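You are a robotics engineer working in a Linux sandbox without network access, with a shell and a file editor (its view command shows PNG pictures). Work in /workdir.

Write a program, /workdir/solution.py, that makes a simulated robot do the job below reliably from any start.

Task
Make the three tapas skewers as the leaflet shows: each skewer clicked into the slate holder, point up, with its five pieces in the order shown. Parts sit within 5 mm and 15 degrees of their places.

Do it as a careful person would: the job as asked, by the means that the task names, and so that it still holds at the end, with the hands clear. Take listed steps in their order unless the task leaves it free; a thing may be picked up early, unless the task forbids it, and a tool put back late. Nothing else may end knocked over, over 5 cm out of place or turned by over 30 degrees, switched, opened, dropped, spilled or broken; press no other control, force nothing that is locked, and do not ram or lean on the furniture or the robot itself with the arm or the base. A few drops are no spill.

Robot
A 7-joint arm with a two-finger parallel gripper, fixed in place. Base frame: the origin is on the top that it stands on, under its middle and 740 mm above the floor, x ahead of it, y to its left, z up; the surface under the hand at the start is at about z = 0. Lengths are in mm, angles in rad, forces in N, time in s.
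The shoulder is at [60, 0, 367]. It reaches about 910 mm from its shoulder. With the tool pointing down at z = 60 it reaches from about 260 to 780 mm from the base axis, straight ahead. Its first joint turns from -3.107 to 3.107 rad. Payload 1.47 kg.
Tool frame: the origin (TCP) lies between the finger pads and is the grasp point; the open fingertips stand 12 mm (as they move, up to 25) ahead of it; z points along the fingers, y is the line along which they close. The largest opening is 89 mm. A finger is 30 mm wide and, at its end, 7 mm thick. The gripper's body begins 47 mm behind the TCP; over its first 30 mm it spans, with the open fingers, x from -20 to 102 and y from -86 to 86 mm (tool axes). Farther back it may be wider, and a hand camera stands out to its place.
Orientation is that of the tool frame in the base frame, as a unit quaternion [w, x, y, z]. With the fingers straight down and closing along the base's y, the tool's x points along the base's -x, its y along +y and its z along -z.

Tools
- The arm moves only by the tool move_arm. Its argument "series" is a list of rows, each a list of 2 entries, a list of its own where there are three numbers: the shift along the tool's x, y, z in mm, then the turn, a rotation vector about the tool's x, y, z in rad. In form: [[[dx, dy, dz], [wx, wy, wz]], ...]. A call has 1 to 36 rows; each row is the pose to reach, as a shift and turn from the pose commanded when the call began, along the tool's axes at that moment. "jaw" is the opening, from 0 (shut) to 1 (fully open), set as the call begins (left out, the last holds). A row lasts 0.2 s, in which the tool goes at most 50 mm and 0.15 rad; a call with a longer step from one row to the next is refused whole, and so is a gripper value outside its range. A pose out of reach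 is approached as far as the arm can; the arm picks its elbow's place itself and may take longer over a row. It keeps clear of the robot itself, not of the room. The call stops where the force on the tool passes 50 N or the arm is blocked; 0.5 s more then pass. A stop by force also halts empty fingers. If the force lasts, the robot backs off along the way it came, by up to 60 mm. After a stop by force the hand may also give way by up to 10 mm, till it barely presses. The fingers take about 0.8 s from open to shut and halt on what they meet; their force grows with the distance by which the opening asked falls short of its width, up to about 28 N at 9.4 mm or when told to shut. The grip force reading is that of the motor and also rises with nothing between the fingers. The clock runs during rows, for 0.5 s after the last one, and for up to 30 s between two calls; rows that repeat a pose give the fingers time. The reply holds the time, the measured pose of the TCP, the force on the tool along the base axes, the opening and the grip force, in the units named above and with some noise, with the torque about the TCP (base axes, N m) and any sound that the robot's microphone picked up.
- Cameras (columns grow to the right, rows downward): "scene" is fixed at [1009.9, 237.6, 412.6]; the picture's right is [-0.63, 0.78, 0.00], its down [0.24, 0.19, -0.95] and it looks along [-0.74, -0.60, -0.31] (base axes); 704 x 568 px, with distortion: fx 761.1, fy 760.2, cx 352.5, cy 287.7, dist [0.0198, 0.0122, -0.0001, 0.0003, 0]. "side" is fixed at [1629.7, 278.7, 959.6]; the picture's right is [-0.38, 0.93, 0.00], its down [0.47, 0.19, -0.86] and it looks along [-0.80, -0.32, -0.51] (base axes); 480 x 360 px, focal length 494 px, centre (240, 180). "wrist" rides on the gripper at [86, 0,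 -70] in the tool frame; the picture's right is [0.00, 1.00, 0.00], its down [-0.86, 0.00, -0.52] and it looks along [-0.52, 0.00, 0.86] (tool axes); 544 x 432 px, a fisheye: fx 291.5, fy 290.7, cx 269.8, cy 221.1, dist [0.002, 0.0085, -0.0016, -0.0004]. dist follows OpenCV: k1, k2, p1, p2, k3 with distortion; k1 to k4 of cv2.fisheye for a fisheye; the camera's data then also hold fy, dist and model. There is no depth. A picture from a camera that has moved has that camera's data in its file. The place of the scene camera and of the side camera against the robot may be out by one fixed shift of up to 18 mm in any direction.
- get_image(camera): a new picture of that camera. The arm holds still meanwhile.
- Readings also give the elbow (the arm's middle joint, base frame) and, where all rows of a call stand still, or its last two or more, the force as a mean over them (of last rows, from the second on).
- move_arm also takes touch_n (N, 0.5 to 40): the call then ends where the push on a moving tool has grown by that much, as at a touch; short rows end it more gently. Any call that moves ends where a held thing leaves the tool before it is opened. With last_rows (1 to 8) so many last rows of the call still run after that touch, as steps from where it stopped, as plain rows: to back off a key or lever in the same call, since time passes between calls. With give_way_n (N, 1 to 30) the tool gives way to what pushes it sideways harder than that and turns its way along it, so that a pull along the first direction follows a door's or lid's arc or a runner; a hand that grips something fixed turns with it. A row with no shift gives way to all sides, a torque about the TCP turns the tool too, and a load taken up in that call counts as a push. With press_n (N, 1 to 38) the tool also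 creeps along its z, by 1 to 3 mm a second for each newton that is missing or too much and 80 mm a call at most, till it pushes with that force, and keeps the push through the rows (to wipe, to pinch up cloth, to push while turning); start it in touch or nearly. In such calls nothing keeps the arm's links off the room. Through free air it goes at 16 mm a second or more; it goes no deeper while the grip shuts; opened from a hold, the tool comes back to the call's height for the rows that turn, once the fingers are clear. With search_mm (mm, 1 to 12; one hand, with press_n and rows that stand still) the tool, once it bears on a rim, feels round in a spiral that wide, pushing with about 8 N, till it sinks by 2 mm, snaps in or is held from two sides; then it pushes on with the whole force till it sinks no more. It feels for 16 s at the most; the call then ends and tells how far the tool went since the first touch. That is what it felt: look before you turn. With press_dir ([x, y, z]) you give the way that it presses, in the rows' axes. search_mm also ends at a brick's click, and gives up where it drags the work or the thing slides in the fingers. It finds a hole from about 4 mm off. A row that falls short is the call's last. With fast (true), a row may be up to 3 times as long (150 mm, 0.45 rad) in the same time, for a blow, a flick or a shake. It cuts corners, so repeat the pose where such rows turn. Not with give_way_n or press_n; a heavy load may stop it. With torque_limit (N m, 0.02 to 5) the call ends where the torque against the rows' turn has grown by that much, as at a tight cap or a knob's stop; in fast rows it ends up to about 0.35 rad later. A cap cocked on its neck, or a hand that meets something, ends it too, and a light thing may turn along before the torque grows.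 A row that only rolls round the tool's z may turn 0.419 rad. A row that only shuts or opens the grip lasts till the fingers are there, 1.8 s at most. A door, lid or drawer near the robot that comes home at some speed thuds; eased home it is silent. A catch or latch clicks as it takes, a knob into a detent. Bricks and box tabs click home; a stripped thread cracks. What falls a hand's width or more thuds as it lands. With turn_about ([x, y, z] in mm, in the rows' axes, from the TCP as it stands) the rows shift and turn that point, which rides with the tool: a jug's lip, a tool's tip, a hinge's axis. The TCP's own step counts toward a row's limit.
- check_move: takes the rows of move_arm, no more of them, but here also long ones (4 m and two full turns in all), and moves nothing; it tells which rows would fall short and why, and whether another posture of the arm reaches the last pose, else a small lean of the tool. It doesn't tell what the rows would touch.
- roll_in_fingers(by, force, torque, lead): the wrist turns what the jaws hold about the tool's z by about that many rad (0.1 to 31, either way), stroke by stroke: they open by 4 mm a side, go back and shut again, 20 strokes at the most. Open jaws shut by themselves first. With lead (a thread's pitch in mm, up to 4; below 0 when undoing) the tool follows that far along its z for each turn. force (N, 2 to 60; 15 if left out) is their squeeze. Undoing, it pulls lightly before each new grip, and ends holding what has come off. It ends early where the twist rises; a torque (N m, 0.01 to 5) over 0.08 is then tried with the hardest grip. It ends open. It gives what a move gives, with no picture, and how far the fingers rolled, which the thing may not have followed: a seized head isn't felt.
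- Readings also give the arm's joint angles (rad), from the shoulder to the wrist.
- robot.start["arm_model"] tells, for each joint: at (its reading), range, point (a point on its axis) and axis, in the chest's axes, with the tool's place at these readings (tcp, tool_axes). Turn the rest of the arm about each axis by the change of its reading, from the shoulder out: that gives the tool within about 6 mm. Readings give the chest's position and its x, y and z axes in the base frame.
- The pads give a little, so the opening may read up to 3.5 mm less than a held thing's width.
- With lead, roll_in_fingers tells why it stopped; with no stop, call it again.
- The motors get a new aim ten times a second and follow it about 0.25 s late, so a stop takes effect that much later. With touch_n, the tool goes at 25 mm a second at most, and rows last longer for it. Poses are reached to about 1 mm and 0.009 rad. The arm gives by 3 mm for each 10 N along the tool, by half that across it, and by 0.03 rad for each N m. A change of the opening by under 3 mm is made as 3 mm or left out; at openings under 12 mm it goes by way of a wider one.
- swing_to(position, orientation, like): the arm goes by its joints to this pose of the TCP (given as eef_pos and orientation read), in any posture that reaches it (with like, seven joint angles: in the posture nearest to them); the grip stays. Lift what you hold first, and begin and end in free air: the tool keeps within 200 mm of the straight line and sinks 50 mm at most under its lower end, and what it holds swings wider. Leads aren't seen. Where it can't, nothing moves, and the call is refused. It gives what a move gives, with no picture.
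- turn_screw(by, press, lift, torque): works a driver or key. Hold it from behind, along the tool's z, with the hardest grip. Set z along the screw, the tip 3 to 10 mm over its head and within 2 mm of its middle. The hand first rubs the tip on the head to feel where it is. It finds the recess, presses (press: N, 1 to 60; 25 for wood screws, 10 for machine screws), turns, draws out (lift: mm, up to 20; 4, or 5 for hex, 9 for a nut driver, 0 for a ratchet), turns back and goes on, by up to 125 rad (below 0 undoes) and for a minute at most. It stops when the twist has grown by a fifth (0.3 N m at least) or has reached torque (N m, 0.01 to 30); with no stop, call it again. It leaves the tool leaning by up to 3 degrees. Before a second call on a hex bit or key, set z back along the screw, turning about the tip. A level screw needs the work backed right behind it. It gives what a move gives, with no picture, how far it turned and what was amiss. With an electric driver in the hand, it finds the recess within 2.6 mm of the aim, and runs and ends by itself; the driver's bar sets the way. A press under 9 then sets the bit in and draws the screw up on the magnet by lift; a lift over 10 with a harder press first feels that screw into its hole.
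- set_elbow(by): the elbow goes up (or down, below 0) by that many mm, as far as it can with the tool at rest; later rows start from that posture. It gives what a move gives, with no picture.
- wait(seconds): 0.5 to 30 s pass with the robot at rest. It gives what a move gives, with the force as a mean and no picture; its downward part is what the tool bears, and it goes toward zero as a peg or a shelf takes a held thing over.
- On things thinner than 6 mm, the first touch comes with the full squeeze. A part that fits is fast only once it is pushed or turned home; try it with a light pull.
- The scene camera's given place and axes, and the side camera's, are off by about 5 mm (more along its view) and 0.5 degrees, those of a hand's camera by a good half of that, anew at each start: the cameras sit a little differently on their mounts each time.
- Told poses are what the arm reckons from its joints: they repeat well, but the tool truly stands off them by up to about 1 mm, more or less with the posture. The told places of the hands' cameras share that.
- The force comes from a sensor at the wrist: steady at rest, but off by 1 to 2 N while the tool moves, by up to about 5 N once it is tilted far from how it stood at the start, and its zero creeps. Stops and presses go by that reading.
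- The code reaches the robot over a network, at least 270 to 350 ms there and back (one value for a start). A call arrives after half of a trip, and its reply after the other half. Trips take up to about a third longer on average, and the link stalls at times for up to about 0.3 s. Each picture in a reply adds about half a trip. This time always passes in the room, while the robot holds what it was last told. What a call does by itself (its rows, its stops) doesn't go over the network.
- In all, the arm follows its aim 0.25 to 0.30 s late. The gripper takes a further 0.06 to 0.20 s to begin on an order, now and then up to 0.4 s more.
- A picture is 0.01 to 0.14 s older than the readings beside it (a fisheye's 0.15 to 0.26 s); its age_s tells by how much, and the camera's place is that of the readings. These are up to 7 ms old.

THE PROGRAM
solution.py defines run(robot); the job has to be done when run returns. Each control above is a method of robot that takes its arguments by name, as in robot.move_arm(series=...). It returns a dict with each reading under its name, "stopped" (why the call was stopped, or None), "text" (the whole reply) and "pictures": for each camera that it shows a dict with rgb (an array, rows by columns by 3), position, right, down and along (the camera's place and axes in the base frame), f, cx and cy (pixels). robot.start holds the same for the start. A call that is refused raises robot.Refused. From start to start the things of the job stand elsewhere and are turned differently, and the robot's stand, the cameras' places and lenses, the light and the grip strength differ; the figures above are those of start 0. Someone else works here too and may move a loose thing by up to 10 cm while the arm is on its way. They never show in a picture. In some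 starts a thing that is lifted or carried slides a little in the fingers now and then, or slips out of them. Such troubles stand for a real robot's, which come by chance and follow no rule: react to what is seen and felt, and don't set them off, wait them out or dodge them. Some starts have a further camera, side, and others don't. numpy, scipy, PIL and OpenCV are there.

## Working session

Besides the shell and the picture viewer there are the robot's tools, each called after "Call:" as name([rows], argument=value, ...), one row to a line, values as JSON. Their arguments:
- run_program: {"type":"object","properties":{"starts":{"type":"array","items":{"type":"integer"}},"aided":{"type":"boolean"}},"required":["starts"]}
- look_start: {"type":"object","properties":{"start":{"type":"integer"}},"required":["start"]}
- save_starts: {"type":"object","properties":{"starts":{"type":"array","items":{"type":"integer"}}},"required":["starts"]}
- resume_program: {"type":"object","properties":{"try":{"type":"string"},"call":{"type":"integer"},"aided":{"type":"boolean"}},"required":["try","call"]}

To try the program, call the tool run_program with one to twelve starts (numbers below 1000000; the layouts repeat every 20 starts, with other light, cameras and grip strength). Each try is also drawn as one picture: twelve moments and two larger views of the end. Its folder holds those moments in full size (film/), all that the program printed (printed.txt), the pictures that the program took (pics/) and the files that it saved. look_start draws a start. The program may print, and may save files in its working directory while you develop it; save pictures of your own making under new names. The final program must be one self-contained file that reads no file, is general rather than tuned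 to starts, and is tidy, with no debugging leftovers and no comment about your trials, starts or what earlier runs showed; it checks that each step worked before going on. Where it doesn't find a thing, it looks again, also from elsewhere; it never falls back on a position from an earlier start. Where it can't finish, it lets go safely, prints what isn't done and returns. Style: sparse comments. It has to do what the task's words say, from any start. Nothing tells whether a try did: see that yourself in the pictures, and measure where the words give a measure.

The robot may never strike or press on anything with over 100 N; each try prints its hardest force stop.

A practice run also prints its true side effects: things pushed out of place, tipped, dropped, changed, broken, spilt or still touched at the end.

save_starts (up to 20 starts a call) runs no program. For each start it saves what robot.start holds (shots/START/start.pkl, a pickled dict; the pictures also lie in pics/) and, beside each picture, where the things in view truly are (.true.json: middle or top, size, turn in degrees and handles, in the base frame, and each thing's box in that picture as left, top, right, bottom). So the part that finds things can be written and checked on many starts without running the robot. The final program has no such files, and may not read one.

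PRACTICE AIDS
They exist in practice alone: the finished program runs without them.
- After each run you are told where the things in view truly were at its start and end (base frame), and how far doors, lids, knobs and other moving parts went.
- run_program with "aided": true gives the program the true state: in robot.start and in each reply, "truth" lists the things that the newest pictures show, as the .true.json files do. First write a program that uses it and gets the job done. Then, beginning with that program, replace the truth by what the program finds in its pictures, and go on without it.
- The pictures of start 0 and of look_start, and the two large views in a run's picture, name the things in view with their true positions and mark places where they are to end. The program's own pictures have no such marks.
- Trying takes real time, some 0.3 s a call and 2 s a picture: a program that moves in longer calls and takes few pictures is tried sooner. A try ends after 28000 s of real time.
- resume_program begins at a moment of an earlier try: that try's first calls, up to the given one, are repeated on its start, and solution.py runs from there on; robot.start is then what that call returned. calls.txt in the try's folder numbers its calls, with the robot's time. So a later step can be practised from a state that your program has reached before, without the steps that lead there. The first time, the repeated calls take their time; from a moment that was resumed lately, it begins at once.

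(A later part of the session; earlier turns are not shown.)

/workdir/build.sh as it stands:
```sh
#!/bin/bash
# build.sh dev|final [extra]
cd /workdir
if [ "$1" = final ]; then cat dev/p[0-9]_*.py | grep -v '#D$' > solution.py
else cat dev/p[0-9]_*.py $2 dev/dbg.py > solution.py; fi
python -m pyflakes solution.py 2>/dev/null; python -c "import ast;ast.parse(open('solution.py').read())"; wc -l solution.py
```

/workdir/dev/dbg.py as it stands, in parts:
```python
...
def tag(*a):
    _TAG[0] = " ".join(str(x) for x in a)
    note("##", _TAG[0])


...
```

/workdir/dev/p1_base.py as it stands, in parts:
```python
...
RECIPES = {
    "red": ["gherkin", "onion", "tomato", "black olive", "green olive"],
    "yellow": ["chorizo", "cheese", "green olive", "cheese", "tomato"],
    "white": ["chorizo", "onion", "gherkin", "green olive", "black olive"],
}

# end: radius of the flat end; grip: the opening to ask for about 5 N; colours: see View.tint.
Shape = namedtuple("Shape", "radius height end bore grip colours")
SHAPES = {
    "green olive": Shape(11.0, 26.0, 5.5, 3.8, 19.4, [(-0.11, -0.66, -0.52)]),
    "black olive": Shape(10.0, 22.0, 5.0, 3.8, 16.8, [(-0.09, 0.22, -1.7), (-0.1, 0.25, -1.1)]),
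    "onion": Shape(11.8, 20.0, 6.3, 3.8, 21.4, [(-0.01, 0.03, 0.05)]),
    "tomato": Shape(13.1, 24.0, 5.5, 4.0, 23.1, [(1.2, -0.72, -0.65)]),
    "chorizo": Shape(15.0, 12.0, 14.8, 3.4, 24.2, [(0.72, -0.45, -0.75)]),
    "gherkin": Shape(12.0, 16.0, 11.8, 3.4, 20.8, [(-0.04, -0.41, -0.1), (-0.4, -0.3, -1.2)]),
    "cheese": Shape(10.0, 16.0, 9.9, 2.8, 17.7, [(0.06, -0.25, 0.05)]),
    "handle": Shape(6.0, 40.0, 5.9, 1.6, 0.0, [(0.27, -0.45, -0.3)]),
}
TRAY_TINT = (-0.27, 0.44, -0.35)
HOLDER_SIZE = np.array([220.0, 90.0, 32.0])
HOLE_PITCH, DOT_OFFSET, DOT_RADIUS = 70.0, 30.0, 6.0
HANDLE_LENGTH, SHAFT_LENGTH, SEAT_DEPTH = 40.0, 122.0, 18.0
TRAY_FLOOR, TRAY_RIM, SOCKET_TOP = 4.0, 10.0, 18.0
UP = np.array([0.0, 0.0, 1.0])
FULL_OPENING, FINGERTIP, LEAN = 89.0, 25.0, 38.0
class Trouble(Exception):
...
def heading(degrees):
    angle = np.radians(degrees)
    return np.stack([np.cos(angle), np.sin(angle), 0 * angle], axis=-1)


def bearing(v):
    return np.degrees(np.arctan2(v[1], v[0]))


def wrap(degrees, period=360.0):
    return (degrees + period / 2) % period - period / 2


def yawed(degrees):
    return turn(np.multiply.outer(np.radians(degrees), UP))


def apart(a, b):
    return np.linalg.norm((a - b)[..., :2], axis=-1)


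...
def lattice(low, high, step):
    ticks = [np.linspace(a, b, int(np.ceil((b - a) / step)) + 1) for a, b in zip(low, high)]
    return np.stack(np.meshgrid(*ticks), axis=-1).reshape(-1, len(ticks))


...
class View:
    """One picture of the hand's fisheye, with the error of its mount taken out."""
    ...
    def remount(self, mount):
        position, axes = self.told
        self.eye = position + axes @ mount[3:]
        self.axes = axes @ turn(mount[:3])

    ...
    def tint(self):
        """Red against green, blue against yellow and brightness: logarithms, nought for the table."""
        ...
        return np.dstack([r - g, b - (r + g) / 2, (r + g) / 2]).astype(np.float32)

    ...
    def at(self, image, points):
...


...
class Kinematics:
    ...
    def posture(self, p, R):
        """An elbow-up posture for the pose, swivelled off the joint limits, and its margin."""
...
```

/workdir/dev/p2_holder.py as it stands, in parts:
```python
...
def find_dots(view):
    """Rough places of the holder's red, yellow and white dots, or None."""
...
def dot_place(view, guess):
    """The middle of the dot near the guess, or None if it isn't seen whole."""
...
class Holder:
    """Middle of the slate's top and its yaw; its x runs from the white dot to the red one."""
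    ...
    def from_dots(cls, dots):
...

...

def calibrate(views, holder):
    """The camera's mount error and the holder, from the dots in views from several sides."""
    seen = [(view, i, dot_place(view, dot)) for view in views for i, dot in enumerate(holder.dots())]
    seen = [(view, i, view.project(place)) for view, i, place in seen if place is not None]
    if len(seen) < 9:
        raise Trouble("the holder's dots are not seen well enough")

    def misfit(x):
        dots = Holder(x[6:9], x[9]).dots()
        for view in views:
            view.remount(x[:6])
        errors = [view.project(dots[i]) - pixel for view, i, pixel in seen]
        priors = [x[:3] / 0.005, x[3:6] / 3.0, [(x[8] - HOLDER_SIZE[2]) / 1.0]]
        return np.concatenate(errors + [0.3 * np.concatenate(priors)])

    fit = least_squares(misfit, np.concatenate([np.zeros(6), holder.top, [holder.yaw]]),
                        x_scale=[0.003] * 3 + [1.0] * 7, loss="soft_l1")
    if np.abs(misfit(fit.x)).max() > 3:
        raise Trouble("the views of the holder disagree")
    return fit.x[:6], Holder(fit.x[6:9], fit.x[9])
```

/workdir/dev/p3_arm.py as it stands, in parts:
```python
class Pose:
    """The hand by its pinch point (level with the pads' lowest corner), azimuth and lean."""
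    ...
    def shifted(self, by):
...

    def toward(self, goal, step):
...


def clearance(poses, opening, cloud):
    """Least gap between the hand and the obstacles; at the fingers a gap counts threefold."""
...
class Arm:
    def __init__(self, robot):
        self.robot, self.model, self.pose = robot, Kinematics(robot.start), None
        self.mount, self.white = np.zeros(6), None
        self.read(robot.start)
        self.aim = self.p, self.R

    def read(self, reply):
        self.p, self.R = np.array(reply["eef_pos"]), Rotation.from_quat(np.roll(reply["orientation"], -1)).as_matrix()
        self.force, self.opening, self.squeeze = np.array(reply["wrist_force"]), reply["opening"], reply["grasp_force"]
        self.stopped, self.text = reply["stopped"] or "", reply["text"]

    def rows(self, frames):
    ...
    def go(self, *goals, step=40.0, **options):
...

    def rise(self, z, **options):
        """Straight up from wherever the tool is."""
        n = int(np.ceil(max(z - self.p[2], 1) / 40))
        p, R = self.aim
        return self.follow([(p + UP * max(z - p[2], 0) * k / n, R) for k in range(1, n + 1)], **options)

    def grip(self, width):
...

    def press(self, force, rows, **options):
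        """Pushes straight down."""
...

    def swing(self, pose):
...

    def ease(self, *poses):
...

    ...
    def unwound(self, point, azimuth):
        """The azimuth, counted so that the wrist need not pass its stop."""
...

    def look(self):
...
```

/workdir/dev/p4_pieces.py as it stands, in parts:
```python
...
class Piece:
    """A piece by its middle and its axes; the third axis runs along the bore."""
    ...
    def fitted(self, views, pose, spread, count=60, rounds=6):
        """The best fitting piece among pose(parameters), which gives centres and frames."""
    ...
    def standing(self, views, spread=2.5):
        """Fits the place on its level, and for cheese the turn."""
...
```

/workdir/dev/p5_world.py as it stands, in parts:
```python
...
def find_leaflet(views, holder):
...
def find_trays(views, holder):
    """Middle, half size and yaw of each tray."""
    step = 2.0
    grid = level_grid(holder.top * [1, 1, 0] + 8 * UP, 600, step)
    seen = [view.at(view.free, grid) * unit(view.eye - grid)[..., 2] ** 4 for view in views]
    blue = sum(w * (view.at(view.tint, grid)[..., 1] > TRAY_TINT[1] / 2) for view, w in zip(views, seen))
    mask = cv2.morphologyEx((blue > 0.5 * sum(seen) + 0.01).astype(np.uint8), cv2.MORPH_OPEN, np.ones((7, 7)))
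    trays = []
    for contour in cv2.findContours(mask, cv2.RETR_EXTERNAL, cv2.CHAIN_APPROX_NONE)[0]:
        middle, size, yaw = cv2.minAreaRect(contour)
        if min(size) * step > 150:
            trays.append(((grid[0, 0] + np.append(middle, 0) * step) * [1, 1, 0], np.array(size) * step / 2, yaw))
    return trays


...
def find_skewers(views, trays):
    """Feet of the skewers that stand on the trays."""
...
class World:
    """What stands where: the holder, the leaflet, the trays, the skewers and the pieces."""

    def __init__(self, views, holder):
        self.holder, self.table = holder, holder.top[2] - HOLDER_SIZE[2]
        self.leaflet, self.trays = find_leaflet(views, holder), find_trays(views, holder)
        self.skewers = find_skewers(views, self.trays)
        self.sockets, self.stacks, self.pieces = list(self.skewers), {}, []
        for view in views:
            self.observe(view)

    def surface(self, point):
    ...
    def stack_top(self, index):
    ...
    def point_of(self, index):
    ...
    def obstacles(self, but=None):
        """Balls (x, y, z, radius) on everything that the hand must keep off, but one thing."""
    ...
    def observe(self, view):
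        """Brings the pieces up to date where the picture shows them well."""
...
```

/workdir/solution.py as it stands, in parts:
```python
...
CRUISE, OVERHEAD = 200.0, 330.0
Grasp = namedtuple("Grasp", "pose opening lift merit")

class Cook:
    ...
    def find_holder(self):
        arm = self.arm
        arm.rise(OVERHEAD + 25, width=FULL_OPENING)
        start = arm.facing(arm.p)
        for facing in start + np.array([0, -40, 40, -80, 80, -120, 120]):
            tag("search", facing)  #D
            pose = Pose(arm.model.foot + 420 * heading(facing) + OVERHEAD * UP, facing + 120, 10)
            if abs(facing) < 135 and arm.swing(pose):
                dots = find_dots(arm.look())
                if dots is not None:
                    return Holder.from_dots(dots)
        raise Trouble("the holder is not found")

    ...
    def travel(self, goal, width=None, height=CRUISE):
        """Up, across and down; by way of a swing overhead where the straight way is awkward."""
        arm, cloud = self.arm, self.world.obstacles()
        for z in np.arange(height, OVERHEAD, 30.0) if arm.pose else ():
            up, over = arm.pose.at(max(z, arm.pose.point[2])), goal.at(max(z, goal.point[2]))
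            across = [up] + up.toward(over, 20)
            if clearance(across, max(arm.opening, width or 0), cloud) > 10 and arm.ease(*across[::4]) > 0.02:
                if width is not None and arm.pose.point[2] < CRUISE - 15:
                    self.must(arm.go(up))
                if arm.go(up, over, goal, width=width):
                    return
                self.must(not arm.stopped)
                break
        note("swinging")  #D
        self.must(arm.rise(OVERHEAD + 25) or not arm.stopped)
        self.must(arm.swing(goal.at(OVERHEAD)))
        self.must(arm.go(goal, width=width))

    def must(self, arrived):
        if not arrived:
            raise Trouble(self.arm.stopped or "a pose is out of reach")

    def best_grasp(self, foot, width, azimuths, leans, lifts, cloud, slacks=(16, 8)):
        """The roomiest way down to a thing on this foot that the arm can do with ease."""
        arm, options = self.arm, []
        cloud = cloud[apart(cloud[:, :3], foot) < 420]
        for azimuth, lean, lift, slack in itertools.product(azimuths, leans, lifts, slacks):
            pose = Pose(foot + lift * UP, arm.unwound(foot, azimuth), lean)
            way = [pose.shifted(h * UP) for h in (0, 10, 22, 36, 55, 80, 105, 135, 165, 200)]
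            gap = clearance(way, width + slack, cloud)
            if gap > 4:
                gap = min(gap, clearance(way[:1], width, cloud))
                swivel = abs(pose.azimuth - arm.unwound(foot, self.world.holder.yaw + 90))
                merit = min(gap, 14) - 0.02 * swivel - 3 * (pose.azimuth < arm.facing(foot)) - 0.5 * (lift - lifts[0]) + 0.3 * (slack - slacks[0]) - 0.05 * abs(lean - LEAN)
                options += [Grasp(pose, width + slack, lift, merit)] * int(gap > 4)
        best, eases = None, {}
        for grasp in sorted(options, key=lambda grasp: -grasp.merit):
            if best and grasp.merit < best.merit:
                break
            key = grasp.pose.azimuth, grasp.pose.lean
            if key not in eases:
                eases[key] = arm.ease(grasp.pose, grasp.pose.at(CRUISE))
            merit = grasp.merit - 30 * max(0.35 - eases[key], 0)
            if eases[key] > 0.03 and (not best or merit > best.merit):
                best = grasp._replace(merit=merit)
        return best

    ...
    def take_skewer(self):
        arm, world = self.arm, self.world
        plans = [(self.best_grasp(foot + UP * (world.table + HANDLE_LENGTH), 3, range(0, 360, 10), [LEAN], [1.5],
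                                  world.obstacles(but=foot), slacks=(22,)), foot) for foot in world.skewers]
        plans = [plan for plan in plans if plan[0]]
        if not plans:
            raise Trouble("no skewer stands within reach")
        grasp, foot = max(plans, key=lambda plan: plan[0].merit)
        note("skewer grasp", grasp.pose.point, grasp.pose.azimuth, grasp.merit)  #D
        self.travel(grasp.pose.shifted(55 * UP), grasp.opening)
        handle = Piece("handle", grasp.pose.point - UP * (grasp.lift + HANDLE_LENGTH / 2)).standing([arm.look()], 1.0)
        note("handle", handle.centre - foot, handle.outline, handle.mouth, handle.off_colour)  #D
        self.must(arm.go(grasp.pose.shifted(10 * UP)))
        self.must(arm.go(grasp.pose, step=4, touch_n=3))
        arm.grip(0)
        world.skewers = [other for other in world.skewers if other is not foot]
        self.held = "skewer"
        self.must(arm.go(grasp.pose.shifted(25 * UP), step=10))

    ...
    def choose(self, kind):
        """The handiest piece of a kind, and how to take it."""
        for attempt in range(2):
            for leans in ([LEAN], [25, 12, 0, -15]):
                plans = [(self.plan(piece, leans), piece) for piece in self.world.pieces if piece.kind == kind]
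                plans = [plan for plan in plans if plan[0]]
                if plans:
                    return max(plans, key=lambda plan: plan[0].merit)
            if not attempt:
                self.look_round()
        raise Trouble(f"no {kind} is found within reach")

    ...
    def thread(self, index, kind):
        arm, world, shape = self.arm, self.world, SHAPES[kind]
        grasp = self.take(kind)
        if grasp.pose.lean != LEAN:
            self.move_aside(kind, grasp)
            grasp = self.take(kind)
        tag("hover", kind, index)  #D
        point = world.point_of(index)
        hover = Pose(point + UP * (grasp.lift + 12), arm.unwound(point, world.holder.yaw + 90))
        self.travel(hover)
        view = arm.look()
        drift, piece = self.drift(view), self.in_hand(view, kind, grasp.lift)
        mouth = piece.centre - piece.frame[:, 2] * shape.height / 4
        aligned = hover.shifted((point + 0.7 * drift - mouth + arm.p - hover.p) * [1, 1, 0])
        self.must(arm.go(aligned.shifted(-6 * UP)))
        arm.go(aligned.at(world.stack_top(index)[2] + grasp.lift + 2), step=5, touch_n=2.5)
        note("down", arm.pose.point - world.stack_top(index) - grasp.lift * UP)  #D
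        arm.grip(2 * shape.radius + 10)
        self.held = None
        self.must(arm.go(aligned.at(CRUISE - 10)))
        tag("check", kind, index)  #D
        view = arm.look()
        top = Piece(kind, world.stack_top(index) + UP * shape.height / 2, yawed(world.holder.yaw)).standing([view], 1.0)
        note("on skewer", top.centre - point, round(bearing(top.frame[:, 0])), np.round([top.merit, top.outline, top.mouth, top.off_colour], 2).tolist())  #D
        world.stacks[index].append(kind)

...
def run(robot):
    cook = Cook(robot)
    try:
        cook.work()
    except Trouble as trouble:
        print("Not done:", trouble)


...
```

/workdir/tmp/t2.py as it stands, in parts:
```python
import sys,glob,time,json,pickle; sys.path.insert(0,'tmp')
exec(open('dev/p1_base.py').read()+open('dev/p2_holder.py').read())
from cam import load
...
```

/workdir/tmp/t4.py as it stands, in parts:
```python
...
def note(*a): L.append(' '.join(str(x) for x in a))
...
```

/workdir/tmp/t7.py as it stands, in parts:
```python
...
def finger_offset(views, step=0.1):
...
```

```bash
cd /workdir && cp -r dev tmp/dev_v1 && python - <<'E'
import re
def sub(path, old, new):
    s=open(path).read(); assert s.count(old)==1,(path,old,s.count(old)); open(path,'w').write(s.replace(old,new))
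p='dev/p1_base.py'
sub(p,'# end: radius of the flat end; grip: the opening to ask for about 5 N; colours: see View.tint.\nShape = namedtuple("Shape", "radius height end bore grip colours")',
 '# end: radius of the flat end; grips: openings to try for a light hold; colours: see View.tint.\nShape = namedtuple("Shape", "radius height end bore grips colours")')
sub(p,'3.8, 19.4,','3.8, [19.4],'); sub(p,'3.8, 16.8,','3.8, [17.2],'); sub(p,'3.8, 21.4,','3.8, [21.2],'); sub(p,'4.0, 23.1,','4.0, [22.7],')
sub(p,'3.4, 24.2,','3.4, [28.6, 26.9],'); sub(p,'3.4, 20.8,','3.4, [21.4],'); sub(p,'2.8, 17.7,','2.8, [18.2],'); sub(p,'1.6, 0.0,','1.6, [0.0],')
sub(p,'TRAY_TINT = (-0.27, 0.44, -0.35)\n','TRAY_BLUE = 0.44\n')
sub('dev/p5_world.py','TRAY_TINT[1] / 2','TRAY_BLUE / 2')
p='dev/p2_holder.py'
sub(p,'''def calibrate(views, holder):''','''def finger_offset(views):
    """How far to the side of the tool's axis the middle between the fingers shows."""
    step = 0.1
    y, z = np.meshgrid(np.arange(-700, 701) * step, np.arange(-15, 8, 2.0))
    lines = np.dstack([np.full_like(y, 15), y, z])
    shade = np.mean([np.log(view.at(view.rgb, view.p + lines @ view.R.T)[..., 1] + 10) for view in views], axis=0)
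    match = sum(np.convolve(edges, -edges) for edges in np.gradient(cv2.GaussianBlur(shade, (0, 0), 2), axis=1))
    middle = len(match) // 2
    return (match[middle - 50:middle + 51].argmax() - 50) * step / 2


def calibrate(views, holder):''')
sub(p,'''    return fit.x[:6], Holder(fit.x[6:9], fit.x[9])''','''    return fit.x[:6] - [0, 0, 0, finger_offset(views), 0, 0], Holder(fit.x[6:9], fit.x[9])''')
p='dev/p3_arm.py'
sub(p,'''        self.mount, self.white = np.zeros(6), None
''','''        self.mount, self.white, self.snaps = np.zeros(6), None, 0
''')
sub(p,'''        self.force, self.opening, self.squeeze = np.array(reply["wrist_force"]), reply["opening"], reply["grasp_force"]
        self.stopped, self.text = reply["stopped"] or "", reply["text"]
''','''        self.opening, self.squeeze, self.stopped = reply["opening"], reply["grasp_force"], reply.get("stopped") or ""
        self.snaps += any(line.startswith("heard") and "snap" in line for line in reply.get("text", "").splitlines())
''')
sub(p,'''    def rise(self, z, **options):''','''    def spot(self, point):
        """Tool coordinates of a point once the closing fingers have centred it."""
        return (point - self.p) @ self.R * [1, 0, 1]

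    def where(self, spot):
        return self.p + self.R @ spot

    def bring(self, spot, target, **options):
        """Shifts a spot of the tool to the target, reckoned from where the tool reads now."""
        self.aim, self.pose = (self.p, self.aim[1]), self.pose.shifted(self.p - self.pose.p)
        return self.go(self.pose.shifted(target - self.where(spot)), **options)

    def rise(self, z, **options):''')
p='dev/p5_world.py'
sub(p,'''    def __init__(self, views, holder):
        self.holder, self.table = holder, holder.top[2] - HOLDER_SIZE[2]
        self.leaflet, self.trays = find_leaflet(views, holder), find_trays(views, holder)
        self.skewers = find_skewers(views, self.trays)
        self.sockets, self.stacks, self.pieces = list(self.skewers), {}, []
        for view in views:
''','''    def __init__(self):
        self.holder = self.table = self.leaflet = None
        self.trays, self.skewers, self.sockets, self.pieces, self.stacks = [], [], [], [], {}

    def survey(self, views, holder):
        self.holder, self.table = holder, holder.top[2] - HOLDER_SIZE[2]
        self.leaflet, self.trays = find_leaflet(views, holder), find_trays(views, holder)
        self.skewers, self.pieces = find_skewers(views, self.trays), []
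        self.sockets = self.sockets or list(self.skewers)
        for view in views:
''')
E
cat > dev/p6_job.py <<'E'


CRUISE, OVERHEAD = 200.0, 330.0
# x, y and z against the holder's top, swivel and lean.
OUTLOOKS = [(0, -40, 260, 0, 5), (-240, -30, 250, -50, 20), (-130, -20, 230, -40, 38), (0, 0, 185, 0, 38),
            (60, 20, 200, -80, 20), (280, 0, 190, -70, 15), (200, -40, 200, -30, 38)]
TAPS = np.vstack([np.zeros((2, 3))] + [1.2 * k * heading(np.arange(0, 360, 60 / k)) for k in (1, 2)])
Grasp = namedtuple("Grasp", "pose opening lift merit")
Held = namedtuple("Held", "kind spot")


class Cook:
    def __init__(self, robot):
        self.arm, self.world, self.held = Arm(robot), World(), None
        self.mishaps = Trouble, robot.Refused

    # Looking

    def find_holder(self):
        arm = self.arm
        arm.rise(OVERHEAD + 25)
        arm.grip(FULL_OPENING)
        start = arm.facing(arm.p)
        for facing in start + np.array([0, -40, 40, -80, 80, -120, 120]):
            tag("search", facing)  #D
            pose = Pose(arm.model.foot + 420 * heading(facing) + OVERHEAD * UP, facing + 120, 10)
            if abs(facing) < 135 and arm.swing(pose):
                dots = find_dots(arm.look())
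                if dots is not None:
                    return Holder.from_dots(dots)
        raise Trouble("the holder is not found")

    def outlook(self, holder, x, y, z, swivel, lean):
        point = holder.place(x, y, z)
        return Pose(point, self.arm.unwound(point, holder.yaw + 90 + swivel), lean)

    def survey(self):
        arm, holder, views = self.arm, self.find_holder(), []
        for place in OUTLOOKS:
            tag("survey", place[:2])  #D
            self.must(arm.go(self.outlook(holder, *place)) or not arm.stopped)
            views.append(arm.look())
        arm.mount, holder = calibrate(views, holder)
        table = holder.top + lattice((-90, 65, -32), (90, 100, -32), 8) @ yawed(holder.yaw).T
        seen = [view.at(view.rgb, table)[view.at(view.free, table) > 0.99] for view in views]
        arm.white = np.median(np.vstack(seen), axis=0)
        for view in views:
            view.remount(arm.mount)
            view.white = arm.white
        note("cal", arm.mount * [1e3, 1e3, 1e3, 1, 1, 1], holder.top, round(holder.yaw, 2), arm.white)  #D
        self.world.survey(views, holder)
        note("world", len(self.world.skewers), [(p.kind, p.centre.round().tolist()) for p in self.world.pieces])  #D

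    def drift(self, view):
        """How far the holder shows off its known place from this posture."""
        seen = [(dot, dot_place(view, dot)) for dot in self.world.holder.dots()]
        shifts = [place - dot for dot, place in seen if place is not None]
        note("drift", np.round(shifts, 1).tolist())  #D
        if len(shifts) < 2 or np.linalg.norm(shifts, axis=1).max() > 3:
            raise Trouble("the holder is not where it was")
        return np.mean(shifts, axis=0)

    # Moving

    def must(self, arrived):
        if not arrived:
            raise Trouble(self.arm.stopped.split(";")[0] or "a pose is out of reach")

    def travel(self, goal, width=None):
        """Up, across and down; by way of a swing overhead where the straight way is awkward."""
        arm, cloud = self.arm, self.world.obstacles()
        lowest = CRUISE + HANDLE_LENGTH * bool(self.held and self.held.kind == "handle")
        for z in np.arange(lowest, OVERHEAD, 30.0) if arm.pose else ():
            up, over = arm.pose.at(max(z, arm.pose.point[2])), goal.at(max(z, goal.point[2]))
            across = [up] + up.toward(over, 20)
            if clearance(across, max(arm.opening, width or 0), cloud) > 10 and arm.ease(*across[::4]) > 0.02:
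                if width is not None and arm.pose.point[2] < CRUISE - 15:
                    self.must(arm.go(up))
                if arm.go(up, over, goal, width=width):
                    return
                self.must(not arm.stopped)
                break
        note("swinging")  #D
        self.must(arm.rise(OVERHEAD + 25) or not arm.stopped)
        self.must(arm.swing(goal.at(OVERHEAD)))
        self.must(arm.go(goal, width=width))

    @staticmethod
    def room(pose, opening, cloud):
        return clearance([pose.shifted(h * UP) for h in (0, 10, 22, 36, 55, 80, 105, 135, 165, 200)], opening, cloud)

    def best_grasp(self, foot, width, azimuths, leans, lifts, cloud, slacks=(16, 8)):
        """The roomiest way down to a thing on this foot that the arm can do with ease."""
        arm, options = self.arm, []
        cloud = cloud[apart(cloud[:, :3], foot) < 420]
        for azimuth, lean, lift, slack in itertools.product(azimuths, leans, lifts, slacks):
            pose = Pose(foot + lift * UP, arm.unwound(foot, azimuth), lean)
            gap = self.room(pose, width + slack, cloud)
            if gap > 4 and (gap := min(gap, clearance([pose], width, cloud))) > 4:
                swivel = abs(pose.azimuth - arm.unwound(foot, self.world.holder.yaw + 90))
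                cost = (0.02 * swivel + 3 * (pose.azimuth < arm.facing(foot)) + 0.5 * (lift - lifts[0])
                        + 0.3 * (slacks[0] - slack) + 0.05 * abs(lean - LEAN))
                options.append(Grasp(pose, width + slack, lift, min(gap, 14) - cost))
        best, eases = None, {}
        for grasp in sorted(options, key=lambda grasp: -grasp.merit):
            if best and grasp.merit < best.merit:
                break
            key = grasp.pose.azimuth, grasp.pose.lean
            if key not in eases:
                eases[key] = arm.ease(grasp.pose, grasp.pose.at(CRUISE))
            merit = grasp.merit - 30 * max(0.35 - eases[key], 0)
            if eases[key] > 0.03 and (not best or merit > best.merit):
                best = grasp._replace(merit=merit)
        return best

    def release(self):
        self.arm.grip(2 * SHAPES[self.held.kind].radius + 12)
        self.held = None

    # Skewers

    def handle_on(self, view, foot):
        """The foot of the skewer that stands near this one, or None."""
        handle = Piece("handle", foot + UP * HANDLE_LENGTH / 2).standing([view], 1.0)
        note("handle", handle.centre - foot, np.round([handle.outline, handle.mouth, handle.off_colour], 2).tolist())  #D
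        seen = handle.outline > 0.35 and handle.off_colour < 3 and apart(handle.centre, foot) < 4
        return handle.centre - UP * HANDLE_LENGTH / 2 if seen else None

    def take_skewer(self):
        """Pinches the shaft just over the handle."""
        arm, world = self.arm, self.world
        plans = [(self.best_grasp(foot + UP * (world.table + HANDLE_LENGTH), 3, range(0, 360, 10), [LEAN], [1.5],
                                  world.obstacles(but=foot), slacks=(22,)), foot) for foot in world.skewers]
        plans = [plan for plan in plans if plan[0]]
        if not plans:
            raise Trouble("no skewer stands within reach")
        grasp, known = max(plans, key=lambda plan: plan[0].merit)
        note("skewer grasp", grasp.pose.point, grasp.pose.azimuth, grasp.merit)  #D
        self.travel(grasp.pose.shifted(55 * UP), grasp.opening)
        foot = self.handle_on(arm.look(), known + UP * world.table)
        if foot is None:
            raise Trouble("the skewer is not where it was seen")
        pose = grasp.pose.shifted((foot - known) * [1, 1, 0])
        self.must(arm.go(pose.shifted(10 * UP)))
        self.must(arm.go(pose, step=4, touch_n=3))
        self.held = Held("handle", arm.spot(foot))
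        world.skewers = [other for other in world.skewers if other is not known]
        arm.grip(0)
        self.must(arm.go(pose.shifted(25 * UP), step=10))

    def enter(self, mouth, depth):
        """Taps round the mouth of a hole till the held handle sinks in."""
        arm, spot = self.arm, self.held.spot
        self.must(arm.bring(spot, mouth + 9 * UP))
        for tap in TAPS:
            self.must(arm.bring(spot, mouth + tap + 3 * UP))
            arm.bring(spot, mouth + tap - depth * UP, step=2.5, touch_n=5)
            note("tap", arm.where(spot) - mouth)  #D
            if not self.holds("handle"):
                raise Trouble("the skewer has slipped")
            if arm.where(spot)[2] < mouth[2] - 7:
                return
        raise Trouble("the skewer does not enter the hole")

    def set_skewer(self, index):
        arm, world = self.arm, self.world
        tag("skewer", index)  #D
        if not self.holds("handle"):
            self.take_skewer()
        hole = world.holder.hole(index)
        above = Pose(hole + UP * (HANDLE_LENGTH + 25), arm.unwound(hole, world.holder.yaw + 90))
        self.travel(above)
        if not self.holds("handle"):
            raise Trouble("the skewer has slipped")
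        snaps = arm.snaps
        self.enter(hole + self.drift(arm.look()), SEAT_DEPTH + 3)
        for force in (14, 24, 32, 38, 38):
            if arm.snaps == snaps:
                arm.press(force, 5)
                note("pressed", arm.pose.point - hole)  #D
        arm.press(2, 4)
        if arm.snaps == snaps:
            raise Trouble("the skewer does not click in")
        self.release()
        world.stacks[index] = []
        self.must(arm.go(above.shifted(20 * UP)))
        tag("seated", index)  #D
        if self.handle_on(arm.look(), hole - UP * SEAT_DEPTH) is None:
            del world.stacks[index]
            raise Trouble("the skewer does not stand in its hole")

    # Pieces

    def plan(self, piece, leans):
        shape = piece.shape
        highest = shape.height - 7 if shape.end > 0.9 * shape.radius else shape.height / 2 - 4
        azimuths = bearing(piece.frame[:, 0]) + np.arange(0, 360, 90) if piece.kind == "cheese" else range(0, 360, 10)
        return self.best_grasp(piece.centre - UP * shape.height / 2, 2 * shape.radius, azimuths, leans,
                               [2.5, highest], self.world.obstacles(but=piece.centre))

    def choose(self, kind):
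        """The handiest piece of a kind, and how to take it."""
        pieces = [piece for piece in self.world.pieces if piece.kind == kind]
        for leans in ([LEAN], [25, 12, 0, -15]):
            plans = [(self.plan(piece, leans), piece) for piece in pieces if piece.upright]
            plans = [plan for plan in plans if plan[0]]
            if plans:
                return max(plans, key=lambda plan: plan[0].merit)
        raise Trouble(f"no {kind} is found within reach")

    def confirm(self, piece, view):
        """The piece as a close picture shows it, or None if it is gone."""
        seen = Piece(piece.kind, piece.centre, piece.frame).standing([view], 1.5)
        note("seen", seen.centre, np.round([seen.merit, seen.outline, seen.mouth, seen.off_colour], 2).tolist())  #D
        return seen if seen.outline > 0.27 and seen.off_colour < 3 and apart(seen.centre, piece.centre) < 4 else None

    def pinch(self, piece):
        """Closes lightly; soft chorizo gets a wider opening first."""
        arm = self.arm
        self.held = Held(piece.kind, arm.spot(piece.centre))
        for width in piece.shape.grips:
            if len(piece.shape.grips) > 1:
                arm.grip(2 * piece.shape.radius + 3)
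            arm.grip(width)
            if arm.squeeze < 0.6:
                arm.grip(width)
            if arm.squeeze > 0.6:
                break

    def pick(self, piece, grasp):
        """Takes a standing piece; false if it has been moved."""
        arm, world = self.arm, self.world
        note("grasp", piece.centre, round(grasp.pose.azimuth), grasp.pose.lean, grasp.opening, grasp.lift, round(grasp.merit, 1))  #D
        tag("look", piece.kind)  #D
        self.travel(grasp.pose.shifted(45 * UP), grasp.opening)
        view = arm.look()
        world.observe(view)
        seen = self.confirm(piece, view)
        if seen:
            twist = wrap(bearing(seen.frame[:, 0]) - grasp.pose.azimuth, 90) * (piece.kind == "cheese")
            pose = Pose(grasp.pose.point + (seen.centre - piece.centre), grasp.pose.azimuth + twist, grasp.pose.lean)
            if self.room(pose, grasp.opening, world.obstacles(but=piece.centre)) < 1:
                return False
            self.must(arm.go(pose.shifted(30 * UP)))
            self.must(arm.go(pose, step=5, touch_n=3))
            tag("between", piece.kind)  #D
            seen = self.confirm(seen, arm.look())
        world.pieces = [other for other in world.pieces if apart(other.centre, piece.centre) > 5]
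        if seen:
            self.pinch(seen)
            if self.holds(piece.kind):
                return True
        self.must(arm.go(grasp.pose.shifted(90 * UP), width=grasp.opening))
        tag("again", piece.kind)  #D
        world.observe(arm.look())
        return False

    def fetch(self, kind):
        """Ends with a piece of the kind in the leaning hand."""
        for _ in range(6):
            grasp, piece = self.choose(kind)
            if self.pick(piece, grasp):
                if grasp.pose.lean == LEAN:
                    return
                self.set_down(grasp.pose.lean)
        raise Trouble(f"no {kind} could be taken")

    def free_spot(self, kind, lean):
        """A way down to a clear spot from which the leaning hand can take the piece again."""
        world, cloud = self.world, self.world.obstacles()
        spots = world.holder.top + lattice((-380, -120, 0), (380, 135, 0), 25) @ yawed(world.holder.yaw).T
        for spot in spots[np.argsort(apart(spots, world.holder.place(0, 80)))]:
            if (apart(cloud[:, :3], spot) - cloud[:, 3]).min() > 32:
                spot[2] = world.surface(spot)
                ways = [self.best_grasp(spot, 2 * SHAPES[kind].radius, range(0, 360, 20), [angle], [2.5], cloud, (16,))
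                        for angle in (lean, LEAN)]
                if all(way and way.merit > 3 for way in ways):
                    return spot, ways[0].pose
        raise Trouble("there is no free spot to set a piece down")

    def set_down(self, lean):
        """Stands the held piece on a clear spot with the hand at this lean."""
        arm, (kind, spot) = self.arm, self.held
        foot, pose = self.free_spot(kind, lean)
        centre = foot + UP * SHAPES[kind].height / 2
        tag("aside", kind)  #D
        self.travel(pose.shifted(25 * UP))
        arm.bring(spot, centre, step=2, touch_n=2)
        self.release()
        self.world.pieces.append(Piece(kind, centre, yawed(pose.azimuth)))

    def in_hand(self, view):
        """The held piece as the picture shows it."""
        kind, centre, axes = self.held.kind, self.arm.where(self.held.spot), yawed(self.arm.pose.azimuth)
        squashed = axes * [1, np.clip(self.arm.opening / 2 / SHAPES[kind].radius, 0.8, 1), 1]

        def place(tries):
            return centre + tries * [1, 1, 0] @ axes.T, np.repeat(squashed[None], len(tries), axis=0)

        piece = Piece(kind, centre, axes).fitted([view], place, [2.5, 0.5, 0.0], 100, 6)
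        note("in hand", (piece.centre - centre) @ axes, np.round([piece.merit, piece.outline, piece.mouth, piece.off_colour], 2).tolist())  #D
        return piece

    def holds(self, kind):
        """Whether the fingers feel such a thing; one too soft to be felt is looked for."""
        arm = self.arm
        if not self.held or self.held.kind != kind:
            return False
        if kind == "handle":
            held = arm.opening > 1.5
        else:
            held = arm.squeeze > 0.6 or self.in_hand(arm.look()).off_colour < 3.5
        if not held:
            self.held = None
        return held

    def tops(self, view, index, kind):
        """Whether the picture shows such a piece on what the skewer already bears."""
        centre = self.world.stack_top(index) + UP * SHAPES[kind].height / 2
        top = Piece(kind, centre, yawed(self.world.holder.yaw)).standing([view], 1.0)
        note("on skewer", top.centre - centre, round(bearing(top.frame[:, 0])), np.round([top.merit, top.outline, top.mouth, top.off_colour], 2).tolist())  #D
        return top.outline > 0.33 and top.off_colour < 2.3 and apart(top.centre, centre) < 4.5

    def thread(self, index, kind):
        arm, world, half = self.arm, self.world, UP * SHAPES[kind].height / 2
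        if not self.holds(kind):
            self.fetch(kind)
        tag("hover", kind, index)  #D
        point = world.point_of(index)
        hover = Pose(point + 18 * UP, arm.unwound(point, world.holder.yaw + 90))
        self.travel(hover)
        if not self.holds(kind):
            raise Trouble(f"the {kind} has slipped")
        view = arm.look()
        drift, spot = self.drift(view), (self.in_hand(view).centre - arm.p) @ arm.R
        self.must(arm.bring(spot, point + drift + half + 5 * UP))
        arm.bring(spot, world.stack_top(index) + drift + half + 2 * UP, step=5, touch_n=2.5)
        note("down", arm.where(spot) - half - world.stack_top(index))  #D
        if arm.where(spot)[2] > point[2] - half[2]:
            raise Trouble(f"the {kind} does not pass the point")
        self.release()
        self.must(arm.go(arm.pose.at(CRUISE - 10)))
        tag("check", kind, index)  #D
        if not self.tops(arm.look(), index, kind):
            raise Trouble(f"the {kind} is not seen on the skewer")
        world.stacks[index].append(kind)

    # The job

    def let_go(self):
        """Puts away what the hand holds."""
        arm, world = self.arm, self.world
        if not self.held or not self.holds(self.held.kind):
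            return
        if self.held.kind != "handle":
            return self.set_down(LEAN)
        foot = min((socket for socket in world.sockets if all(apart(socket, other) > 9 for other in world.skewers)),
                   key=lambda socket: apart(socket, world.holder.top))
        grasp = self.best_grasp(foot + UP * HANDLE_LENGTH, 3, range(0, 360, 10), [LEAN], [1.5], world.obstacles(but=foot), (22,))
        self.must(grasp)
        self.travel(grasp.pose.shifted(40 * UP))
        self.enter(foot + UP * (world.table + SOCKET_TOP - TRAY_FLOOR), SOCKET_TOP - TRAY_FLOOR)
        self.release()

    def insist(self, step, *arguments):
        """Tries a step till it works, after every other mishap with an empty hand and a new survey."""
        for attempt in range(7):
            try:
                if attempt and attempt % 2 == 0:
                    self.let_go()
                    self.survey()
                return step(*arguments)
            except self.mishaps as mishap:
                print("Mishap:", mishap)
                note("MISHAP", mishap)  #D
                reason = mishap
        raise Trouble(reason)

    def work(self):
        self.insist(self.survey)
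        for index in range(len(RECIPES)):
            self.insist(self.set_skewer, index)
        for layer in zip(*RECIPES.values()):
            for index, kind in enumerate(layer):
                self.insist(self.thread, index, kind)
        self.travel(self.outlook(self.world.holder, *OUTLOOKS[0]))


def run(robot):
    cook = Cook(robot)
    try:
        cook.work()
    except Trouble as trouble:
        print("Not done:", trouble)
E
./build.sh dev
```

```text
1219 solution.py
```

Call:
run_program(starts=[0,5], aided=true)

```text
start 0: the program ran to its end; ended at 541 s after 271 calls; force stops 0; side effects: none; picture: runs/019_start0/film.png
truly, at the start (base frame, mm): slate skewer holder middle [275.0, -280.0, 16.0], turned 180.0 degrees; gherkin chunk middle [148.0, -392.0, 8.0], turned 160.0 degrees; pearl onion middle [471.0, -172.0, 14.0], turned 180.0 degrees; cherry tomato middle [63.0, -345.0, 16.0], turned 139.0 degrees; black olive middle [473.0, -235.0, 15.0], turned 180.0 degrees; green olive middle [269.0, -397.0, 13.0], turned 99.0 degrees; chorizo slice middle [77.0, -245.0, 10.0], turned 180.0 degrees; cheese cube middle [71.0, -180.0, 12.0], turned 180.0 degrees; green olive middle [545.0, -300.0, 17.0], turned -163.0 degrees; cheese cube middle [3.0, -180.0, 12.0], turned -163.0 degrees; cherry tomato middle [10.0, -380.0, 16.0], turned -163.0 degrees; chorizo slice middle [9.0, -245.0, 10.0], turned -163.0 degrees; pearl onion middle [539.0, -172.0, 14.0], turned -163.0 degrees; gherkin chunk middle [11.0, -315.0, 12.0], turned -163.0 degrees; green olive middle [609.0, -300.0, 17.0], turned -146.0 degrees; black olive middle [547.0, -235.0, 15.0], turned -163.0 degrees
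truly, at the end (base frame, mm): slate skewer holder middle [275.0, -280.0, 16.0], turned -180.0 degrees; gherkin chunk middle [204.0, -280.0, 94.0], turned -116.0 degrees; pearl onion middle [345.0, -281.0, 80.0], turned 180.0 degrees; cherry tomato middle [275.0, -280.0, 136.0], turned 157.0 degrees; black olive middle [345.0, -280.0, 125.0], turned 180.0 degrees; green olive middle [345.0, -280.0, 149.0], turned -13.0 degrees; chorizo slice middle [275.0, -281.0, 60.0], turned -118.0 degrees; cheese cube middle [274.0, -281.0, 74.0], turned 180.0 degrees; green olive middle [275.0, -281.0, 95.0], turned -160.0 degrees; cheese cube middle [275.0, -279.0, 116.0], turned 180.0 degrees; cherry tomato middle [345.0, -280.0, 102.0], turned -158.0 degrees; chorizo slice middle [204.0, -280.0, 60.0], turned -94.0 degrees; pearl onion middle [205.0, -281.0, 76.0], turned -157.0 degrees; gherkin chunk middle [345.0, -281.0, 62.0], turned -81.0 degrees; green olive middle [204.0, -280.0, 115.0], turned -136.0 degrees; black olive middle [205.0, -280.0, 139.0], turned -158.0 degrees

start 5: the program ran to its end; ended at 543 s after 346 calls; force stops 0; side effects: bd skewer1 is still touched; picture: runs/019_start5/film.png
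truly, at the start (base frame, mm): slate skewer holder middle [275.0, -280.0, 16.0], turned -180.0 degrees; gherkin chunk middle [266.0, -409.0, 8.0], turned -128.0 degrees; pearl onion middle [471.0, -172.0, 14.0], turned -180.0 degrees; cherry tomato middle [162.0, -387.0, 12.0], turned -18.0 degrees; black olive middle [473.0, -235.0, 15.0], turned -180.0 degrees; green olive middle [332.0, -408.0, 13.0], turned 161.0 degrees; chorizo slice middle [77.0, -245.0, 10.0], turned 180.0 degrees; cheese cube middle [71.0, -180.0, 12.0], turned 180.0 degrees; green olive middle [545.0, -300.0, 17.0], turned -163.0 degrees; cheese cube middle [3.0, -180.0, 12.0], turned -163.0 degrees; cherry tomato middle [10.0, -380.0, 16.0], turned -163.0 degrees; chorizo slice middle [9.0, -245.0, 10.0], turned -163.0 degrees; pearl onion middle [539.0, -172.0, 14.0], turned -163.0 degrees; gherkin chunk middle [11.0, -315.0, 12.0], turned -163.0 degrees; green olive middle [609.0, -300.0, 17.0], turned -146.0 degrees; black olive middle [547.0, -235.0, 15.0], turned -163.0 degrees
truly, at the end (base frame, mm): slate skewer holder middle [274.0, -279.0, 16.0], turned -180.0 degrees; gherkin chunk middle [266.0, -409.0, 8.0], turned -128.0 degrees; pearl onion middle [473.0, -173.0, 14.0], turned 180.0 degrees; cherry tomato middle [162.0, -387.0, 12.0], turned -18.0 degrees; black olive middle [475.0, -236.0, 15.0], turned 180.0 degrees; green olive middle [332.0, -408.0, 13.0], turned 161.0 degrees; chorizo slice middle [77.0, -245.0, 10.0], turned 180.0 degrees; cheese cube middle [71.0, -180.0, 12.0], turned 180.0 degrees; green olive middle [547.0, -301.0, 17.0], turned -163.0 degrees; cheese cube middle [3.0, -180.0, 12.0], turned -163.0 degrees; cherry tomato middle [10.0,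 -380.0, 16.0], turned -163.0 degrees; chorizo slice middle [9.0, -245.0, 10.0], turned -163.0 degrees; pearl onion middle [541.0, -173.0, 14.0], turned -163.0 degrees; gherkin chunk middle [11.0, -315.0, 12.0], turned -163.0 degrees; green olive middle [610.0, -301.0, 17.0], turned -146.0 degrees; black olive middle [549.0, -236.0, 15.0], turned -163.0 degrees
Mishap: the skewer does not enter the hole
Mishap: the skewer does not enter the hole
Mishap: the skewer does not enter the hole
Mishap: the skewer does not enter the hole
Mishap: the skewer does not enter the hole
Mishap: the skewer does not enter the hole
Mishap: the skewer does not enter the hole
Not done: the skewer does not enter the hole
```

```bash
cd /workdir; grep -v blob runs/019_start5/log.txt | sed -e 's/ q \[[^]]*\]//' -e 's/: the force on the tool changed.*/ TOUCH/' | cut -c1-160 | sed -n 26,110p; grep -E "^tap|handle|drift|MISHAP" runs/019_start0/log.txt | head -20
```

```text
18 pic 7 wrist
## survey (280, 0)
19 move_ 7  t 32.5 p [549.8, -279.5, 250.8] F [-0.2, 0.0, -0.6] o 88.7 0.0  
20 pic 8 wrist
## survey (200, -40)
21 move_ 8  t 35.4 p [469.3, -323.6, 260.9] F [0.2, 0.5, -1.5] o 88.7 0.1  
22 pic 9 wrist
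cal [ 3.6 -1.1  0.2  2.2  1.1  1.2] [ 274.8 -279.8   33.2] 0.0 [165.1 171.9 148. ]
leaflet [ 300.1 -454.6   -0.4] 0.15914278
skewer? [ 469.3 -384.8    4. ] 0.36
skewer? [ 549.6 -385.     4. ] 0.33
skewer? [ 630.1 -385.3    4. ] 0.25
skewer? [ 442.3 -376.5    4. ] 0.12
skewer? [ 609.6 -293.3    4. ] 0.07
skewer? [  24.6 -370.5    4. ] 0.09
skewer? [  76.3 -249.     4. ] 0.08
skewer? [  16.6 -248.5    4. ] 0.07
world 3 [('green olive', [545.0, -299.0, 18.0]), ('green olive', [331.0, -408.0, 14.0]), ('onion', [471.0, -171.0, 15.0]), ('onion', [539.0, -171.0, 15.0]), ('b
## skewer 0
skewer grasp [ 469.3 -384.8   46.7] 50.0 13.199995204079313
23 move_ 7 {'jaw': 0.28} t 49.6 p [466.6, -388.3, 131.4] F [-0.2, 0.4, -1.6] o 24.9 0.1  
24 pic 10 wrist
handle [ 0.  -0.3 20. ] [0.57, 0.06, 1.34]
25 move_ 3  t 51.6 p [466.1, -389.2, 86.1] F [-0.1, 0.5, -1.6] o 24.9 0.0  
26 move_ 4 {'touch_n': 3} t 53.2 p [466.1, -389.0, 75.4] F [-0.1, 0.6, -1.7] o 24.9 0.0  
27 move_ 2 {'jaw': 0.0} t 55.1 p [466.1, -389.0, 75.5] F [-0.2, 0.5, -1.6] o 3.2 25.0  ['mean force: [-0.12, 0.54, -1.63]']
28 move_ 4  t 56.7 p [466.2, -389.8, 101.0] F [-0.1, 0.6, -1.8] o 3.2 24.6  
29 move_ 16  t 60.8 p [345.1, -284.8, 127.4] F [0.5, 0.4, -1.4] o 3.2 25.0  
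30 pic 11 wrist
drift [[-0.1, -0.6, 0.0], [-0.2, -0.6, 0.0], [-0.1, -0.6, 0.0]]
31 move_ 2  t 62.5 p [345.2, -284.7, 112.4] F [0.5, 0.4, -1.4] o 3.2 24.9  
32 move_ 2  t 63.9 p [344.2, -285.1, 106.0] F [0.4, 0.6, -1.5] o 3.2 24.9  
33 move_ 11 {'touch_n': 5} t 66.8 p [344.9, -286.2, 86.9] F [0.3, 0.4, -0.6] o 3.2 24.7 stopped in row 10 TOUCH
tap [  0.1  -0.5 -16.5]
34 move_ 5 {'press_n': 14, 'press_dir': [-0.62, 0.0, 0.79]} t 68.6 p [345.9, -286.9, 85.3] F [-2.2, 2.8, 14.8] o 3.2 24.8  ['mean force: [-1.57, 2.48, 12.54]', 
pressed [ 1.1 -2.  23.1]
35 move_ 4 {'press_n': 2, 'press_dir': [-0.62, 0.01, 0.78]} t 70.3 p [345.1, -286.4, 85.4] F [1.8, 0.5, 1.3] o 3.2 24.9  ['mean force: [0.73, 1.0, 3.29]']
36 move_ 2 {'jaw': 0.27} t 71.9 p [344.8, -286.0, 84.2] F [0.5, 0.5, -1.4] o 23.9 0.1  ['mean force: [0.61, 0.49, -0.94]']
37 move_ 3  t 73.4 p [344.3, -285.1, 146.8] F [0.4, 0.4, -1.5] o 23.9 0.0  
## seated 0
38 pic 12 wrist
handle [-0.2 -1.  20. ] [0.5, 0.07, 1.31]
## skewer 1
skewer grasp [ 549.6 -385.    46.7] 49.99999999999999 13.199995204079313
39 move_ 4  t 75.8 p [345.0, -284.4, 228.8] F [0.3, 0.5, -1.5] o 23.9 0.0  
40 move_ 11 {'jaw': 0.28} t 78.9 p [546.1, -389.0, 129.8] F [-0.1, 0.4, -1.6] o 23.9 0.0  
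41 pic 13 wrist
handle [-0.  -0.2 20. ] [0.57, 0.11, 1.39]
42 move_ 3  t 80.8 p [545.8, -389.2, 85.3] F [0.0, 0.5, -1.7] o 23.9 0.0  
43 move_ 4 {'touch_n': 3} t 82.5 p [545.9, -389.4, 75.3] F [0.1, 0.3, -1.5] o 23.9 0.0  
44 move_ 2 {'jaw': 0.0} t 84.1 p [545.7, -389.2, 74.9] F [0.1, 0.5, -1.4] o 3.2 25.2  ['mean force: [0.01, 0.44, -1.5]']
45 move_ 4  t 85.8 p [546.0, -389.1, 100.3] F [-0.1, 0.4, -1.6] o 2.9 24.6  
46 move_ 18  t 90.3 p [275.3, -283.7, 126.5] F [0.5, 0.4, -1.3] o 2.9 25.1  
47 pic 14 wrist
drift [[0.5, -1.0, 0.0], [0.3, -1.0, 0.0], [-0.0, -1.0, 0.0]]
48 move_ 2  t 92.0 p [275.4, -286.0, 112.6] F [0.2, 1.3, -1.8] o 2.9 24.9  
49 move_ 2  t 93.3 p [275.5, -286.3, 107.0] F [0.3, 0.4, -1.4] o 2.9 24.3  
50 move_ 11 {'touch_n': 5} t 95.2 p [275.4, -286.7, 99.3] F [-0.1, 1.0, -0.5] o 2.9 24.6 stopped in row 5 TOUCH
tap [ 0.2 -0.7 -4. ]
51 move_ 2  t 96.4 p [275.3, -285.8, 106.2] F [0.3, -0.1, -1.6] o 2.9 25.1  
52 move_ 11 {'touch_n': 5} t 98.2 p [274.9, -286.3, 99.4] F [0.4, 0.3, -0.6] o 2.9 24.8 stopped in row 5 TOUCH
tap [ 0.1 -0.  -3.9]
53 move_ 2  t 99.5 p [276.0, -285.6, 106.1] F [-0.1, 0.5, -1.6] o 2.9 24.6  
54 move_ 11 {'touch_n': 5} t 101.4 p [275.9, -286.1, 99.3] F [-0.3, 0.9, -0.3] o 2.9 24.9 stopped in row 5 TOUCH
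tap [ 0.6 -0.1 -4. ]
55 move_ 2  t 102.6 p [275.6, -285.4, 106.3] F [-0.5, -0.6, -1.2] o 2.9 24.7  
56 move_ 11 {'touch_n': 5} t 104.5 p [275.7, -285.7, 99.4] F [-0.6, 0.5, -0.8] o 2.9 24.2 stopped in row 5 TOUCH
tap [ 0.8  0.6 -3.9]
57 move_ 2  t 105.7 p [274.7, -284.6, 106.0] F [0.9, -0.6, -1.8] o 2.9 25.3  
58 move_ 11 {'touch_n': 5} t 107.6 p [274.9, -284.9, 99.2] F [0.8, 0.6, -0.5] o 2.9 24.8 stopped in row 5 TOUCH
tap [-0.3  1.  -4.1]
59 move_ 2  t 108.8 p [274.2, -285.7, 106.6] F [3.0, 0.8, -2.0] o 2.9 24.9  
60 move_ 11 {'touch_n': 5} t 110.7 p [274.1, -285.7, 99.3] F [2.3, 0.4, -0.9] o 2.9 24.5 stopped in row 5 TOUCH
tap [-0.7  0.7 -4. ]
61 move_ 2  t 112.0 p [274.0, -286.2, 105.6] F [3.1, 1.5, -2.8] o 2.9 24.6  
62 move_ 11 {'touch_n': 5} t 113.8 p [274.4, -287.2, 99.5] F [1.9, 1.1, -0.5] o 3.2 24.8 stopped in row 5 TOUCH
tap [-0.9 -1.  -3.8]
63 move_ 2  t 115.1 p [274.4, -287.8, 106.1] F [0.5, 0.3, -1.3] o 3.2 24.9  
64 move_ 11 {'touch_n': 5} t 117.0 p [275.6, -287.5, 99.4] F [0.0, 0.6, -0.2] o 3.2 24.6 stopped in row 5 TOUCH
tap [ 0.3 -1.6 -3.9]
65 move_ 2  t 118.2 p [276.2, -286.2, 105.7] F [-2.2, -0.3, -2.5] o 3.2 24.6  
66 move_ 11 {'touch_n': 5} t 119.7 p [276.3, -285.5, 104.4] F [-2.3, -0.5, -0.8] o 3.2 24.7 stopped in row 3 TOUCH
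tap [0.7 0.5 1.1]
67 move_ 2  t 120.9 p [276.8, -285.0, 105.7] F [-4.9, -0.1, -3.0] o 3.2 24.9  
68 move_ 11 {'touch_n': 5} t 122.4 p [276.5, -285.3, 105.2] F [-3.4, 0.4, -1.2] o 3.2 24.4 stopped in row 3 TOUCH
handle [ 0.3 -0.7 20. ] [0.59, 0.06, 1.33]
drift [[-0.9, -0.2, 0.0], [-1.0, -0.1, 0.0], [-1.0, -0.2, 0.0]]
tap [ -0.3   0.5 -16.8]
handle [-0.8 -0.5 20. ] [0.51, 0.07, 1.03]
handle [ 0.4 -1.  20. ] [0.58, 0.16, 1.23]
drift [[-0.7, -0.4, 0.0], [-1.0, -0.4, 0.0], [-1.2, -0.4, 0.0]]
tap [  0.3  -0.4 -17. ]
handle [-1.3 -0.4 20. ] [0.52, 0.05, 1.0]
handle [-0.2  0.1 20. ] [0.58, 0.06, 1.18]
drift [[-0.6, -0.5, 0.0], [-0.9, -0.4, 0.0], [-1.0, -0.4, 0.0]]
tap [  0.4  -0.3 -17.8]
handle [-1.  -0.3 20. ] [0.52, 0.05, 1.03]
drift [[-1.2, -0.2, 0.0], [-1.3, -0.2, 0.0], [-1.2, -0.2, 0.0]]
drift [[-1.0, -0.0, 0.0], [-1.3, -0.0, 0.0], [-1.3, -0.1, 0.0]]
drift [[-0.9, -0.3, 0.0], [-1.1, -0.3, 0.0], [-1.2, -0.3, 0.0]]
drift [[-1.2, -0.4, 0.0], [-1.2, -0.4, 0.0], [-1.1, -0.5, 0.0]]
drift [[-1.4, 0.2, 0.0], [-1.5, 0.1, 0.0], [-1.6, 0.1, 0.0]]
drift [[-1.2, 0.2, 0.0], [-1.3, 0.2, 0.0], [-1.4, 0.1, 0.0]]
drift [[-1.5, 0.3, 0.0], [-1.6, 0.3, 0.0], [-1.5, 0.3, 0.0]]
drift [[-1.4, 0.1, 0.0], [-1.5, 0.1, 0.0], [-1.5, 0.1, 0.0]]
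```

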